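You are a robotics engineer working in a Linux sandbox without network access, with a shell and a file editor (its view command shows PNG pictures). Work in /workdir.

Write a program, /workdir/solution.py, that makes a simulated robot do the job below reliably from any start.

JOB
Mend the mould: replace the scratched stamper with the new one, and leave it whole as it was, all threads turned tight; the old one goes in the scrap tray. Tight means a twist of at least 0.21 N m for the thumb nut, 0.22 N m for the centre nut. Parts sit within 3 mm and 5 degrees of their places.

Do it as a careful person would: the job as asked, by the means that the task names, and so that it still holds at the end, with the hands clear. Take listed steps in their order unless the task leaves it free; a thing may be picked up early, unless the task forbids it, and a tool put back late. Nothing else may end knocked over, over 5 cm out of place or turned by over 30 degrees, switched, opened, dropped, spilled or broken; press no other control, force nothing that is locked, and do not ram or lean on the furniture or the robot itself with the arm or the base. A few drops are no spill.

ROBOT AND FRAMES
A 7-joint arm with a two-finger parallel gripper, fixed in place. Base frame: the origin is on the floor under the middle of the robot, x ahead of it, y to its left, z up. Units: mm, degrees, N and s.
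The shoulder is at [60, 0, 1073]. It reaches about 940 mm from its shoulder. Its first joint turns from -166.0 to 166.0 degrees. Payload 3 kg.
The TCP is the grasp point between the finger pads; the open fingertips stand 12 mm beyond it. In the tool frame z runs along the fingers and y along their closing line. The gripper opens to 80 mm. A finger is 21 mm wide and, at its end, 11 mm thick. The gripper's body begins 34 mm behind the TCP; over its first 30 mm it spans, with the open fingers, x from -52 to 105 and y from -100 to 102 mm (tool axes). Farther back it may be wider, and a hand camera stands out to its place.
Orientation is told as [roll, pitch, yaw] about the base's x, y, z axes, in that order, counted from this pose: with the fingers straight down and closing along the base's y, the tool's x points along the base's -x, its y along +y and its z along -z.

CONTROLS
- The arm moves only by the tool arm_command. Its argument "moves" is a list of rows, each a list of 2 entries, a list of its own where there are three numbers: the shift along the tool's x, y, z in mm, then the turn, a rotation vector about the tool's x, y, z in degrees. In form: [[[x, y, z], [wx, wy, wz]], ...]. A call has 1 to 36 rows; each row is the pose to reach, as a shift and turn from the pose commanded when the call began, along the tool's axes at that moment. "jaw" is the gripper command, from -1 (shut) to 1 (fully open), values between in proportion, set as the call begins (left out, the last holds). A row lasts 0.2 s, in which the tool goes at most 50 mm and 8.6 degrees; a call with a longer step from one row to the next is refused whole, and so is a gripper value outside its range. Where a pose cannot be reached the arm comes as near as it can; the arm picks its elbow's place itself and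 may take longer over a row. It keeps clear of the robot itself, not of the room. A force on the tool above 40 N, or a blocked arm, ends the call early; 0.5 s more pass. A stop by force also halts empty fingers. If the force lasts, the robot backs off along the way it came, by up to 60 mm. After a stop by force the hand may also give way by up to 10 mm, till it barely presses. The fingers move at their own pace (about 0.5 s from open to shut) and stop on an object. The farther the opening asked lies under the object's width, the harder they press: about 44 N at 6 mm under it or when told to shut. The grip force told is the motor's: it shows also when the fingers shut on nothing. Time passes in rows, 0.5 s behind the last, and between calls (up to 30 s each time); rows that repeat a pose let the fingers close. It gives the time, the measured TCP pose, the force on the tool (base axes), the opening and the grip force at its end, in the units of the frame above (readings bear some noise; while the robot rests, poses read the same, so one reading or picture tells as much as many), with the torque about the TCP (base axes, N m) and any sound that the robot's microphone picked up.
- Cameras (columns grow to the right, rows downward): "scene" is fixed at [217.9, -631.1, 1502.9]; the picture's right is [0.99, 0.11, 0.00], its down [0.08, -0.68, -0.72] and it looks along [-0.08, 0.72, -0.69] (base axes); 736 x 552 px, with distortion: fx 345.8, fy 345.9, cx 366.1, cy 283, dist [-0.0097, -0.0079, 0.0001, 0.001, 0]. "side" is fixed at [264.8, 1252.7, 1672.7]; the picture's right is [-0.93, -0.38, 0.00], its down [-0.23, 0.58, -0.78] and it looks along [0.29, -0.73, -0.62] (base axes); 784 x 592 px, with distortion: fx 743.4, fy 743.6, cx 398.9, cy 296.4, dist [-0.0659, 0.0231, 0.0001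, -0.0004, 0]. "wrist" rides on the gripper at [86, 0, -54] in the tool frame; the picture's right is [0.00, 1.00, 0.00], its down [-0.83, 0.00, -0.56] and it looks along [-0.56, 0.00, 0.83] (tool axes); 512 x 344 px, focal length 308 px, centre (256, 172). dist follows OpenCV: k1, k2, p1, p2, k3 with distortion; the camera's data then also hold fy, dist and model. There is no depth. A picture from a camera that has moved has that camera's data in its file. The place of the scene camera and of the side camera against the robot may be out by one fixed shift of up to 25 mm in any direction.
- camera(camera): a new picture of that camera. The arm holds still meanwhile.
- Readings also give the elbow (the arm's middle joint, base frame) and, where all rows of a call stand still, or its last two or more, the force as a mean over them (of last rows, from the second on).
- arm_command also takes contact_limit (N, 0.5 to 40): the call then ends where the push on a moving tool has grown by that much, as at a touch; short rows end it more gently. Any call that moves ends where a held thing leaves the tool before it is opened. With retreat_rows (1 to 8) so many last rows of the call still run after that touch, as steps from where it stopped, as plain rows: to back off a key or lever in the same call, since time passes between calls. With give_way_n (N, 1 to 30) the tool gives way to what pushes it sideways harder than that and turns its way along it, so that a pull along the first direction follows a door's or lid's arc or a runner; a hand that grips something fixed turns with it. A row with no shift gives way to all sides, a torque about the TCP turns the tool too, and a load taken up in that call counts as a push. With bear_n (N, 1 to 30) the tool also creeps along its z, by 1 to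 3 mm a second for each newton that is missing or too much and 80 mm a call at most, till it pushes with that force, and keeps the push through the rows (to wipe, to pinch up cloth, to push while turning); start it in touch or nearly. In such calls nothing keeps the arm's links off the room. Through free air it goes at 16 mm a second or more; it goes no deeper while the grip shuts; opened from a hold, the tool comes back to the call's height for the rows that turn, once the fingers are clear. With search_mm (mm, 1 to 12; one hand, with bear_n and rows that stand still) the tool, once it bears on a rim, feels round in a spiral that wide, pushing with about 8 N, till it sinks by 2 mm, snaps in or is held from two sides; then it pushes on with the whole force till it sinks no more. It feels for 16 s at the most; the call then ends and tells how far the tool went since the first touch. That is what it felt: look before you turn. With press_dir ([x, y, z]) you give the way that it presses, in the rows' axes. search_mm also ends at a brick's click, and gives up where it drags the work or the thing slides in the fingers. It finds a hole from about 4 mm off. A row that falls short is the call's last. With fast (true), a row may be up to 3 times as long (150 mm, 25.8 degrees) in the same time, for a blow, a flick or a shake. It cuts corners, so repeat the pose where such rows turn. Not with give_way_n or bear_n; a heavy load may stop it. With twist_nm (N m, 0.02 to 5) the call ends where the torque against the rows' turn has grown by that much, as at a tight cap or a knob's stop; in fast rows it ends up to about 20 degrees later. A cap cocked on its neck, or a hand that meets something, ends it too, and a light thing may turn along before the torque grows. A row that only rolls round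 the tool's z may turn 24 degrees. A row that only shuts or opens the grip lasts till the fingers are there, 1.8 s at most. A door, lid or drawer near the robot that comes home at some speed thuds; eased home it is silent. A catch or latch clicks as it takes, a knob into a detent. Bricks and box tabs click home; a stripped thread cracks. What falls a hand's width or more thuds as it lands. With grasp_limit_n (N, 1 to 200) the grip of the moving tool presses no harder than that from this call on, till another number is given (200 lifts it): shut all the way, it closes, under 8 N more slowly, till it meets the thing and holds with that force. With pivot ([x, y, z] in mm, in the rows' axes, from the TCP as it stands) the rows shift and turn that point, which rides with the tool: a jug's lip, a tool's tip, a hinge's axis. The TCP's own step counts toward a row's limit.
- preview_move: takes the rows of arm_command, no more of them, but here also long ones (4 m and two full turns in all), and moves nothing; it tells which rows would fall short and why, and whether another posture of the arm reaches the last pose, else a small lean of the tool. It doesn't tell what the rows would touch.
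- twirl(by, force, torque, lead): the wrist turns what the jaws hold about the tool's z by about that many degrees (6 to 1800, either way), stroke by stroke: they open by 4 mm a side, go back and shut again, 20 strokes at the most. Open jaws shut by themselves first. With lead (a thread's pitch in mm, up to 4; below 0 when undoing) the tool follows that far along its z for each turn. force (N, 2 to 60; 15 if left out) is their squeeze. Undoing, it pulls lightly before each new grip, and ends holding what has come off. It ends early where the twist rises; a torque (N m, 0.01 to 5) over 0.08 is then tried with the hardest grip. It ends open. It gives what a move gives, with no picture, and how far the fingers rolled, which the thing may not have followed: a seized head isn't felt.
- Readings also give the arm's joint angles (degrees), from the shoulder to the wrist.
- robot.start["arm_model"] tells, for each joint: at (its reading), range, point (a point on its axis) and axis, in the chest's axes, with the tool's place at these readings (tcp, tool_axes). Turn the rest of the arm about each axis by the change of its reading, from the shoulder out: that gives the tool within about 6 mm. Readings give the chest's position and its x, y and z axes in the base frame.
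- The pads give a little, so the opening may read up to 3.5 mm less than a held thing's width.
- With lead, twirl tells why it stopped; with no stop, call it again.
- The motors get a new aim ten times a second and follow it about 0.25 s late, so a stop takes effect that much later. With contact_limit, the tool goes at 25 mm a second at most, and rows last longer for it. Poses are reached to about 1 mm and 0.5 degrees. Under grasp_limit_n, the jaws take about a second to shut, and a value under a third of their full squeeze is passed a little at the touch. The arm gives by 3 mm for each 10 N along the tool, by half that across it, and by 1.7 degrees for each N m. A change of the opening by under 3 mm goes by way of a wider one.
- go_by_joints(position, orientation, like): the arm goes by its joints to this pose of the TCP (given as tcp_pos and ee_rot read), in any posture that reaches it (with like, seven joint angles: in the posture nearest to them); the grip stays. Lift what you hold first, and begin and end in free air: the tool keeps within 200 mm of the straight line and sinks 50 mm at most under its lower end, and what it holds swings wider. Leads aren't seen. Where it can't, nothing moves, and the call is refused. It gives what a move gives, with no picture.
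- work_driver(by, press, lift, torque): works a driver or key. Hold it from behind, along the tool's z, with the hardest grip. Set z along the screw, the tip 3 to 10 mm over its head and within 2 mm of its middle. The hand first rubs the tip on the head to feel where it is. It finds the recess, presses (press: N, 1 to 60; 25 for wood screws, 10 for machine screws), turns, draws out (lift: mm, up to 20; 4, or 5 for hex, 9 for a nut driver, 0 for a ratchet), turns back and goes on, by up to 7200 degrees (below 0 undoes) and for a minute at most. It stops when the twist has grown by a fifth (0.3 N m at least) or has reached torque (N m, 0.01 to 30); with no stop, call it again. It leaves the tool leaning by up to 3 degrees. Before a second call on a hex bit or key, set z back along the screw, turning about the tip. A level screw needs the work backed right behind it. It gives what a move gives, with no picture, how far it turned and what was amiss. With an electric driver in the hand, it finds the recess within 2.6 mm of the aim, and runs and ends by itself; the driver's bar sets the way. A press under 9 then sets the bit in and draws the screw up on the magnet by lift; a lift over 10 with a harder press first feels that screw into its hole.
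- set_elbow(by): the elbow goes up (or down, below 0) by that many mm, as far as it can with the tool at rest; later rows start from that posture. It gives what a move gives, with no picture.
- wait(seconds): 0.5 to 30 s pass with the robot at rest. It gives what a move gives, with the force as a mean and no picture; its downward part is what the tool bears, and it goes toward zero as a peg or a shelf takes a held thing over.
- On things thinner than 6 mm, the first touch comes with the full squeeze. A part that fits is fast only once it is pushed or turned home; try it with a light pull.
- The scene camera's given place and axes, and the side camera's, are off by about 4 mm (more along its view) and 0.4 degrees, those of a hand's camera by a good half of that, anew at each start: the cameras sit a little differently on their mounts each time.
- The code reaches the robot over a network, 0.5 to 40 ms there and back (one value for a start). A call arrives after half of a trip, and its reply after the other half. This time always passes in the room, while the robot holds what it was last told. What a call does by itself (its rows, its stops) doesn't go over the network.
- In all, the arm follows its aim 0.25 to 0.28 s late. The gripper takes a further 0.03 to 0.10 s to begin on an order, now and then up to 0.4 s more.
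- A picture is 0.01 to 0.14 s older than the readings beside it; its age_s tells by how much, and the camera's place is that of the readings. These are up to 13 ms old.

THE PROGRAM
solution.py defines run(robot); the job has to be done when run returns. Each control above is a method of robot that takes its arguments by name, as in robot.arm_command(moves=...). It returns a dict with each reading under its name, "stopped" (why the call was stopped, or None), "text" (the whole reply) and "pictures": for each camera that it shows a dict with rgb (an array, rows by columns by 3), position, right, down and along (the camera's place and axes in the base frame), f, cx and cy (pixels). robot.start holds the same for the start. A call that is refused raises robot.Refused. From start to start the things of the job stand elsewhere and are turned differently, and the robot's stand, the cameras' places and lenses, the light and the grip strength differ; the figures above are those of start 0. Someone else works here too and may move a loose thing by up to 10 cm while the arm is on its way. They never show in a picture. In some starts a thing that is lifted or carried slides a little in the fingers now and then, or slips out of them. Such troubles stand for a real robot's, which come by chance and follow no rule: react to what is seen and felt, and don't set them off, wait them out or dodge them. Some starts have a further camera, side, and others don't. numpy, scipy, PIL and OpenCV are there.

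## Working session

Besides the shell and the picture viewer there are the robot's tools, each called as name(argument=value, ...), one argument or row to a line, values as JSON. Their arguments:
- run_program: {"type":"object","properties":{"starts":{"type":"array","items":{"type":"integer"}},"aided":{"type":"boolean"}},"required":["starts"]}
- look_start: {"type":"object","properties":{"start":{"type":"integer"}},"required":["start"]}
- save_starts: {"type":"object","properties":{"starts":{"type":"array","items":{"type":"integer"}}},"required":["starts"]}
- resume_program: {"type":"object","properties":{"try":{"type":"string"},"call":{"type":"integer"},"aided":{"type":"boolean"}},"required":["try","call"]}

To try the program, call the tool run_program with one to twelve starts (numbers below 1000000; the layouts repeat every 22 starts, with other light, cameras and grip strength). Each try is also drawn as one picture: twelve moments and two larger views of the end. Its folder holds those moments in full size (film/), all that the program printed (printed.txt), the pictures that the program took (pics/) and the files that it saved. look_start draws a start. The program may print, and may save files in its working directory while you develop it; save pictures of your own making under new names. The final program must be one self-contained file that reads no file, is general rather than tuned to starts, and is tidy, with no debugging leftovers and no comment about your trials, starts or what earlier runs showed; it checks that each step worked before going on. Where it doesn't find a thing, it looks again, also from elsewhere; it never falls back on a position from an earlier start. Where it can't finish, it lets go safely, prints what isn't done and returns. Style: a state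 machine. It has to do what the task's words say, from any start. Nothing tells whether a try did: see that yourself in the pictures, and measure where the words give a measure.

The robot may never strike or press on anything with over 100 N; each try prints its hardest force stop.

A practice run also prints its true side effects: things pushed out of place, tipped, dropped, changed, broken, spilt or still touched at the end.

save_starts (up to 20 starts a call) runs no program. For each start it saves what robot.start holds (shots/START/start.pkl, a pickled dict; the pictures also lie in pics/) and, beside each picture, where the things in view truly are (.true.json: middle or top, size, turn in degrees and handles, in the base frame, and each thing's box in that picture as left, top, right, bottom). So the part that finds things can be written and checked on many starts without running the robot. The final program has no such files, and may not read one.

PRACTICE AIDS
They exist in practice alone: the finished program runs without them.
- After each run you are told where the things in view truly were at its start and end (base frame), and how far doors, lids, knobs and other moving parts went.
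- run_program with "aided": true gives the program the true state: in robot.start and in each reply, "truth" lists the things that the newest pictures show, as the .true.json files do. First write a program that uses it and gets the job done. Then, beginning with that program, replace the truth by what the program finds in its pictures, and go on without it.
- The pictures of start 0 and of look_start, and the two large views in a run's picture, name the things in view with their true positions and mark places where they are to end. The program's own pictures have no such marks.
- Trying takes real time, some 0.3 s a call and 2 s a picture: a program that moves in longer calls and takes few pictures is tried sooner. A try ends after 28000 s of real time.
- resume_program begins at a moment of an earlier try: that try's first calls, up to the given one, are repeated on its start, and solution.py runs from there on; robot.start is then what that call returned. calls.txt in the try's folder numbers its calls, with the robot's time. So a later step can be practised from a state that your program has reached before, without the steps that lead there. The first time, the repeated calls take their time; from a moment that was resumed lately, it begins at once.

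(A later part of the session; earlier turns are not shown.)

run_program(
  starts=[50,51,54,61,45,47,57,59],
  aided=true,
)

```text
start 50: the program ran to its end; ended at 2961 s after 1540 calls; force stops 1, the hardest at 40 N; side effects: none; picture: runs/030_start50/film.png
truly, at the start (base frame, mm): stamper middle [496.0, 336.0, 746.0], turned 138.0 degrees; clamp ring middle [568.0, 550.0, 786.0], turned -90.0 degrees; thick washer middle [672.0, 550.0, 795.0], turned -90.0 degrees; thick washer middle [516.0, 640.0, 795.0], turned -90.0 degrees; thick washer middle [516.0, 460.0, 795.0], turned -90.0 degrees; thumb nut middle [672.0, 550.0, 807.0], turned -90.0 degrees; thumb nut middle [516.0, 640.0, 807.0], turned -90.0 degrees; thumb nut middle [516.0, 460.0, 807.0], turned -90.0 degrees; centre nut middle [568.0, 550.0, 801.0], turned -90.0 degrees; scratched stamper middle [568.0, 550.0, 786.0], turned -90.0 degrees; scrap tray top [770.0, 285.0, 744.0], turned -90.0 degrees
truly, at the end (base frame, mm): stamper middle [568.0, 550.0, 786.0], turned 138.0 degrees; clamp ring middle [568.0, 549.0, 786.0], turned -90.0 degrees; thick washer middle [672.0, 550.0, 795.0], turned 0.0 degrees; thick washer middle [516.0, 640.0, 795.0], turned -62.0 degrees; thick washer middle [516.0, 459.0, 795.0], turned -120.0 degrees; thumb nut middle [672.0, 550.0, 807.0], turned -62.0 degrees; thumb nut middle [516.0, 640.0, 807.0], turned -42.0 degrees; thumb nut middle [516.0, 460.0, 807.0], turned -129.0 degrees; centre nut middle [568.0, 550.0, 801.0], turned -166.0 degrees; scratched stamper middle [768.0, 282.0, 750.0], turned -103.0 degrees; scrap tray top [771.0, 285.0, 744.0], turned -90.0 degrees; leaflet middle [832.0, 757.0, 873.0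], turned -83.0 degrees; scrap tray middle [771.0, 285.0, 751.0], turned -90.0 degrees
UNSCREW_CENTRE_NUT: the arm was stopped: stopped in row 13: the force on the tool passed its limit at 40 N (the readings are from after the stop); the commanded pose is now the measured one
FIT_WASHERS: the fingers hold 0 mm in place of 24 mm
The mould is mended.

start 51: the program ran to its end; ended at 2246 s after 1347 calls; force stops 0; side effects: none; picture: runs/030_start51/film.png
truly, at the start (base frame, mm): stamper middle [221.0, -425.0, 746.0], turned -166.0 degrees; clamp ring middle [500.0, -468.0, 786.0], turned 180.0 degrees; thick washer middle [500.0, -572.0, 795.0], turned 180.0 degrees; thick washer middle [590.0, -416.0, 795.0], turned 180.0 degrees; thick washer middle [410.0, -416.0, 795.0], turned -180.0 degrees; thumb nut middle [500.0, -572.0, 807.0], turned -180.0 degrees; thumb nut middle [590.0, -416.0, 807.0], turned -180.0 degrees; thumb nut middle [410.0, -416.0, 807.0], turned 180.0 degrees; centre nut middle [500.0, -468.0, 801.0], turned 180.0 degrees; scratched stamper middle [500.0, -468.0, 786.0], turned 180.0 degrees; scrap tray top [235.0, -670.0, 744.0], turned -180.0 degrees; scrap tray middle [235.0, -670.0, 751.0], turned -180.0 degrees
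truly, at the end (base frame, mm): stamper middle [500.0, -468.0, 786.0], turned -151.0 degrees; clamp ring middle [500.0, -468.0, 786.0], turned -180.0 degrees; thick washer middle [500.0, -571.0, 795.0], turned 164.0 degrees; thick washer middle [590.0, -416.0, 795.0], turned -171.0 degrees; thick washer middle [410.0, -417.0, 795.0], turned -151.0 degrees; thumb nut middle [500.0, -572.0, 807.0], turned -71.0 degrees; thumb nut middle [590.0, -416.0, 807.0], turned -157.0 degrees; thumb nut middle [410.0, -416.0, 807.0], turned -57.0 degrees; centre nut middle [500.0, -468.0, 801.0], turned 112.0 degrees; scratched stamper middle [236.0, -669.0, 750.0], turned 151.0 degrees; scrap tray top [235.0, -670.0, 744.0], turned 180.0 degrees; leaflet middle [592.0, -748.0, 873.0], turned -178.0 degrees; scrap tray middle [235.0, -670.0, 751.0], turned 180.0 degrees
The mould is mended.

start 54: the program ran to its end; ended at 4826 s after 2614 calls; force stops 0; side effects: none; picture: runs/030_start54/film.png
truly, at the start (base frame, mm): stamper middle [483.0, 286.0, 746.0], turned -5.0 degrees; clamp ring middle [568.0, 500.0, 786.0], turned -90.0 degrees; thick washer middle [672.0, 500.0, 795.0], turned -90.0 degrees; thick washer middle [516.0, 590.0, 795.0], turned -90.0 degrees; thick washer middle [516.0, 410.0, 795.0], turned -90.0 degrees; thumb nut middle [672.0, 500.0, 807.0], turned -90.0 degrees; thumb nut middle [516.0, 590.0, 807.0], turned -90.0 degrees; thumb nut middle [516.0, 410.0, 807.0], turned -90.0 degrees; centre nut middle [568.0, 500.0, 801.0], turned -90.0 degrees; scratched stamper middle [568.0, 500.0, 786.0], turned -90.0 degrees; scrap tray top [770.0, 235.0, 744.0], turned -90.0 degrees
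truly, at the end (base frame, mm): stamper middle [568.0, 500.0, 786.0], turned -4.0 degrees; clamp ring middle [917.0, -16.0, 745.0], turned -38.0 degrees; thick washer middle [713.0, 56.0, 744.0], turned -120.0 degrees; thick washer middle [781.0, 52.0, 744.0], turned -120.0 degrees; thick washer middle [720.0, -13.0, 744.0], turned -148.0 degrees; thumb nut middle [571.0, 157.0, 748.0], turned -139.0 degrees; thumb nut middle [432.0, 679.0, 748.0], turned -70.0 degrees; thumb nut middle [613.0, 267.0, 748.0], turned 67.0 degrees; centre nut middle [535.0, 289.0, 748.0], turned -65.0 degrees; scratched stamper middle [769.0, 234.0, 750.0], turned -87.0 degrees; scrap tray top [770.0, 235.0, 744.0], turned -90.0 degrees; scrap tray middle [770.0, 235.0, 751.0], turned -90.0 degrees
SCREW_ON_CENTRE_NUT: the centre nut does not come home
SCREW_ON_CENTRE_NUT: the centre nut does not come home
SCREW_ON_CENTRE_NUT: the thread of the centre nut does not take
SCREW_ON_CENTRE_NUT: the thread of the centre nut does not take
Not done from SCREW_ON_CENTRE_NUT on: the thread of the centre nut does not take.

start 61: the program ran to its end; ended at 2251 s after 1309 calls; force stops 3, the hardest at 40 N; side effects: none; picture: runs/030_start61/film.png
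truly, at the start (base frame, mm): stamper middle [448.0, 103.0, 746.0], turned 50.0 degrees; clamp ring middle [518.0, 350.0, 786.0], turned -90.0 degrees; thick washer middle [622.0, 350.0, 795.0], turned -90.0 degrees; thick washer middle [466.0, 440.0, 795.0], turned -90.0 degrees; thick washer middle [466.0, 260.0, 795.0], turned -90.0 degrees; thumb nut middle [622.0, 350.0, 807.0], turned -90.0 degrees; thumb nut middle [466.0, 440.0, 807.0], turned -90.0 degrees; thumb nut middle [466.0, 260.0, 807.0], turned -90.0 degrees; centre nut middle [518.0, 350.0, 801.0], turned -90.0 degrees; scratched stamper middle [518.0, 350.0, 786.0], turned -90.0 degrees; scrap tray top [720.0, 85.0, 744.0], turned -90.0 degrees
truly, at the end (base frame, mm): stamper middle [518.0, 350.0, 786.0], turned 50.0 degrees; clamp ring middle [517.0, 350.0, 786.0], turned -90.0 degrees; thick washer middle [622.0, 350.0, 795.0], turned -75.0 degrees; thick washer middle [466.0, 440.0, 795.0], turned -165.0 degrees; thick washer middle [466.0, 260.0, 795.0], turned -45.0 degrees; thumb nut middle [622.0, 350.0, 807.0], turned -138.0 degrees; thumb nut middle [466.0, 440.0, 807.0], turned 55.0 degrees; thumb nut middle [466.0, 260.0, 807.0], turned -49.0 degrees; centre nut middle [518.0, 350.0, 801.0], turned 40.0 degrees; scratched stamper middle [719.0, 81.0, 750.0], turned -105.0 degrees; scrap tray top [720.0, 85.0, 744.0], turned -90.0 degrees; leaflet middle [848.0, 489.0, 873.0], turned -90.0 degrees; scrap tray middle [720.0, 85.0, 751.0], turned -90.0 degrees
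UNSCREW_CENTRE_NUT: the arm was stopped: stopped in row 11: the force on the tool passed its limit at 40 N (the readings are from after the stop); the commanded pose is now the measured one
UNSCREW_CENTRE_NUT: the arm was stopped: stopped in row 2: the force on the tool passed its limit at 40 N (the readings are from after the stop); the commanded pose is now the measured one
UNSCREW_CENTRE_NUT: the arm was stopped: stopped in row 4: the force on the tool passed its limit at 40 N (the readings are from after the stop); the commanded pose is now the measured one
The mould is mended.

start 45: the program ran to its end; ended at 1610 s after 955 calls; force stops 0; side effects: none; picture: runs/030_start45/film.png
truly, at the start (base frame, mm): stamper middle [380.0, 220.0, 746.0], turned 24.0 degrees; clamp ring middle [468.0, 450.0, 786.0], turned -90.0 degrees; thick washer middle [572.0, 450.0, 795.0], turned -90.0 degrees; thick washer middle [416.0, 540.0, 795.0], turned -90.0 degrees; thick washer middle [416.0, 360.0, 795.0], turned -90.0 degrees; thumb nut middle [572.0, 450.0, 807.0], turned -90.0 degrees; thumb nut middle [416.0, 540.0, 807.0], turned -90.0 degrees; thumb nut middle [416.0, 360.0, 807.0], turned -90.0 degrees; centre nut middle [468.0, 450.0, 801.0], turned -90.0 degrees; scratched stamper middle [468.0, 450.0, 786.0], turned -90.0 degrees; scrap tray top [670.0, 185.0, 744.0], turned -90.0 degrees
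truly, at the end (base frame, mm): stamper middle [469.0, 450.0, 786.0], turned 24.0 degrees; clamp ring middle [468.0, 450.0, 786.0], turned -90.0 degrees; thick washer middle [572.0, 450.0, 795.0], turned -96.0 degrees; thick washer middle [416.0, 539.0, 795.0], turned 94.0 degrees; thick washer middle [417.0, 360.0, 795.0], turned -45.0 degrees; thumb nut middle [572.0, 450.0, 807.0], turned -140.0 degrees; thumb nut middle [416.0, 540.0, 807.0], turned -168.0 degrees; thumb nut middle [416.0, 360.0, 807.0], turned -153.0 degrees; centre nut middle [468.0, 450.0, 801.0], turned -78.0 degrees; scratched stamper middle [671.0, 186.0, 750.0], turned -90.0 degrees; scrap tray top [670.0, 185.0, 744.0], turned -90.0 degrees; scrap tray middle [670.0, 185.0, 751.0], turned -90.0 degrees; leaflet middle [785.0, 640.0, 873.0], turned -86.0 degrees
The mould is mended.

start 47: the program ran to its end; ended at 1873 s after 1094 calls; force stops 0; side effects: none; picture: runs/030_start47/film.png
truly, at the start (base frame, mm): stamper middle [523.0, 194.0, 746.0], turned -11.0 degrees; clamp ring middle [618.0, 400.0, 786.0], turned -90.0 degrees; thick washer middle [722.0, 400.0, 795.0], turned -90.0 degrees; thick washer middle [566.0, 490.0, 795.0], turned -90.0 degrees; thick washer middle [566.0, 310.0, 795.0], turned -90.0 degrees; thumb nut middle [722.0, 400.0, 807.0], turned -90.0 degrees; thumb nut middle [566.0, 490.0, 807.0], turned -90.0 degrees; thumb nut middle [566.0, 310.0, 807.0], turned -90.0 degrees; centre nut middle [618.0, 400.0, 801.0], turned -90.0 degrees; scratched stamper middle [618.0, 400.0, 786.0], turned -90.0 degrees; scrap tray top [820.0, 135.0, 744.0], turned -90.0 degrees
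truly, at the end (base frame, mm): stamper middle [618.0, 400.0, 786.0], turned -70.0 degrees; clamp ring middle [617.0, 400.0, 786.0], turned -90.0 degrees; thick washer middle [722.0, 399.0, 795.0], turned -105.0 degrees; thick washer middle [566.0, 490.0, 795.0], turned 4.0 degrees; thick washer middle [566.0, 309.0, 795.0], turned -133.0 degrees; thumb nut middle [722.0, 400.0, 807.0], turned -129.0 degrees; thumb nut middle [566.0, 490.0, 807.0], turned 176.0 degrees; thumb nut middle [566.0, 310.0, 807.0], turned -54.0 degrees; centre nut middle [618.0, 400.0, 801.0], turned -24.0 degrees; scratched stamper middle [818.0, 136.0, 750.0], turned -105.0 degrees; scrap tray top [820.0, 135.0, 744.0], turned -90.0 degrees; leaflet middle [899.0, 561.0, 873.0], turned -83.0 degrees; scrap tray middle [820.0, 135.0, 751.0], turned -90.0 degrees
FIT_WASHERS: the fingers hold 0 mm in place of 24 mm
The mould is mended.

start 57: the program ran to its end; ended at 2504 s after 1497 calls; force stops 14, the hardest at 56 N; side effects: none; picture: runs/030_start57/film.png
truly, at the start (base frame, mm): stamper middle [569.0, 157.0, 746.0], turned 103.0 degrees; clamp ring middle [618.0, 400.0, 786.0], turned -90.0 degrees; thick washer middle [722.0, 400.0, 795.0], turned -90.0 degrees; thick washer middle [566.0, 490.0, 795.0], turned -90.0 degrees; thick washer middle [566.0, 310.0, 795.0], turned -90.0 degrees; thumb nut middle [722.0, 400.0, 807.0], turned -90.0 degrees; thumb nut middle [566.0, 490.0, 807.0], turned -90.0 degrees; thumb nut middle [566.0, 310.0, 807.0], turned -90.0 degrees; centre nut middle [618.0, 400.0, 801.0], turned -90.0 degrees; scratched stamper middle [618.0, 400.0, 786.0], turned -90.0 degrees; scrap tray top [820.0, 135.0,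 744.0], turned -90.0 degrees
truly, at the end (base frame, mm): stamper middle [618.0, 400.0, 786.0], turned -151.0 degrees; clamp ring middle [618.0, 400.0, 786.0], turned -90.0 degrees; thick washer middle [722.0, 401.0, 795.0], turned -176.0 degrees; thick washer middle [566.0, 490.0, 795.0], turned -105.0 degrees; thick washer middle [566.0, 310.0, 795.0], turned -74.0 degrees; thumb nut middle [722.0, 400.0, 807.0], turned -88.0 degrees; thumb nut middle [566.0, 490.0, 807.0], turned -64.0 degrees; thumb nut middle [566.0, 310.0, 807.0], turned 47.0 degrees; centre nut middle [618.0, 400.0, 801.0], turned -84.0 degrees; scratched stamper middle [820.0, 135.0, 750.0], turned -105.0 degrees; scrap tray top [820.0, 135.0, 744.0], turned -90.0 degrees; scrap tray middle [820.0, 135.0, 751.0], turned -90.0 degrees; leaflet middle [967.0, 528.0, 873.0], turned -80.0 degrees
UNSCREW_CENTRE_NUT: the arm was stopped: stopped in row 13: the force on the tool passed its limit at 40 N (the readings are from after the stop); the commanded pose is now the measured one
UNSCREW_CENTRE_NUT: the arm was stopped: stopped in row 2: the force on the tool passed its limit at 40 N (the readings are from after the stop); the commanded pose is now the measured one
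UNSCREW_CENTRE_NUT: the arm was stopped: stopped in row 13: the force on the tool passed its limit at 40 N (the readings are from after the stop); the commanded pose is now the measured one
UNSCREW_CENTRE_NUT: the arm was stopped: stopped in row 4: the force on the tool passed its limit at 40 N (the readings are from after the stop); the commanded pose is now the measured one
UNSCREW_CENTRE_NUT: the arm was stopped: stopped in row 3: the force on the tool passed its limit at 40 N (the readings are from after the stop); the commanded pose is now the measured one
UNSCREW_CENTRE_NUT: the arm was stopped: stopped in row 3: the force on the tool passed its limit at 40 N (the readings are from after the stop); the commanded pose is now the measured one
UNSCREW_CENTRE_NUT: the arm was stopped: stopped in row 4: the force on the tool passed its limit at 40 N (the readings are from after the stop); the commanded pose is now the measured one
UNSCREW_CENTRE_NUT: the arm was stopped: stopped in row 11: the force on the tool passed its limit at 40 N (the readings are from after the stop); the commanded pose is now the measured one
UNSCREW_CENTRE_NUT: the arm was stopped: stopped in row 12: the force on the tool passed its limit at 40 N (the readings are from after the stop); the commanded pose is now the measured one
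FIT_RING: a pose was out of reach
The mould is mended.

start 59: the program ran to its end; ended at 1580 s after 931 calls; force stops 0; side effects: none; picture: runs/030_start59/film.png
truly, at the start (base frame, mm): stamper middle [543.0, 84.0, 746.0], turned -99.0 degrees; clamp ring middle [618.0, 350.0, 786.0], turned -90.0 degrees; thick washer middle [722.0, 350.0, 795.0], turned -90.0 degrees; thick washer middle [566.0, 440.0, 795.0], turned -90.0 degrees; thick washer middle [566.0, 260.0, 795.0], turned -90.0 degrees; thumb nut middle [722.0, 350.0, 807.0], turned -90.0 degrees; thumb nut middle [566.0, 440.0, 807.0], turned -90.0 degrees; thumb nut middle [566.0, 260.0, 807.0], turned -90.0 degrees; centre nut middle [618.0, 350.0, 801.0], turned -90.0 degrees; scratched stamper middle [618.0, 350.0, 786.0], turned -90.0 degrees; scrap tray top [820.0, 85.0, 744.0], turned -90.0 degrees
truly, at the end (base frame, mm): stamper middle [618.0, 350.0, 786.0], turned -83.0 degrees; clamp ring middle [619.0, 350.0, 786.0], turned -90.0 degrees; thick washer middle [722.0, 349.0, 795.0], turned 76.0 degrees; thick washer middle [566.0, 439.0, 795.0], turned -100.0 degrees; thick washer middle [566.0, 259.0, 795.0], turned -88.0 degrees; thumb nut middle [722.0, 350.0, 807.0], turned -46.0 degrees; thumb nut middle [566.0, 440.0, 807.0], turned -88.0 degrees; thumb nut middle [566.0, 260.0, 807.0], turned -175.0 degrees; centre nut middle [618.0, 350.0, 801.0], turned 25.0 degrees; scratched stamper middle [820.0, 84.0, 750.0], turned -105.0 degrees; scrap tray top [820.0, 85.0, 744.0], turned -90.0 degrees; leaflet middle [912.0, 491.0, 873.0], turned -93.0 degrees; scrap tray middle [820.0, 85.0, 751.0], turned -90.0 degrees
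The mould is mended.
```

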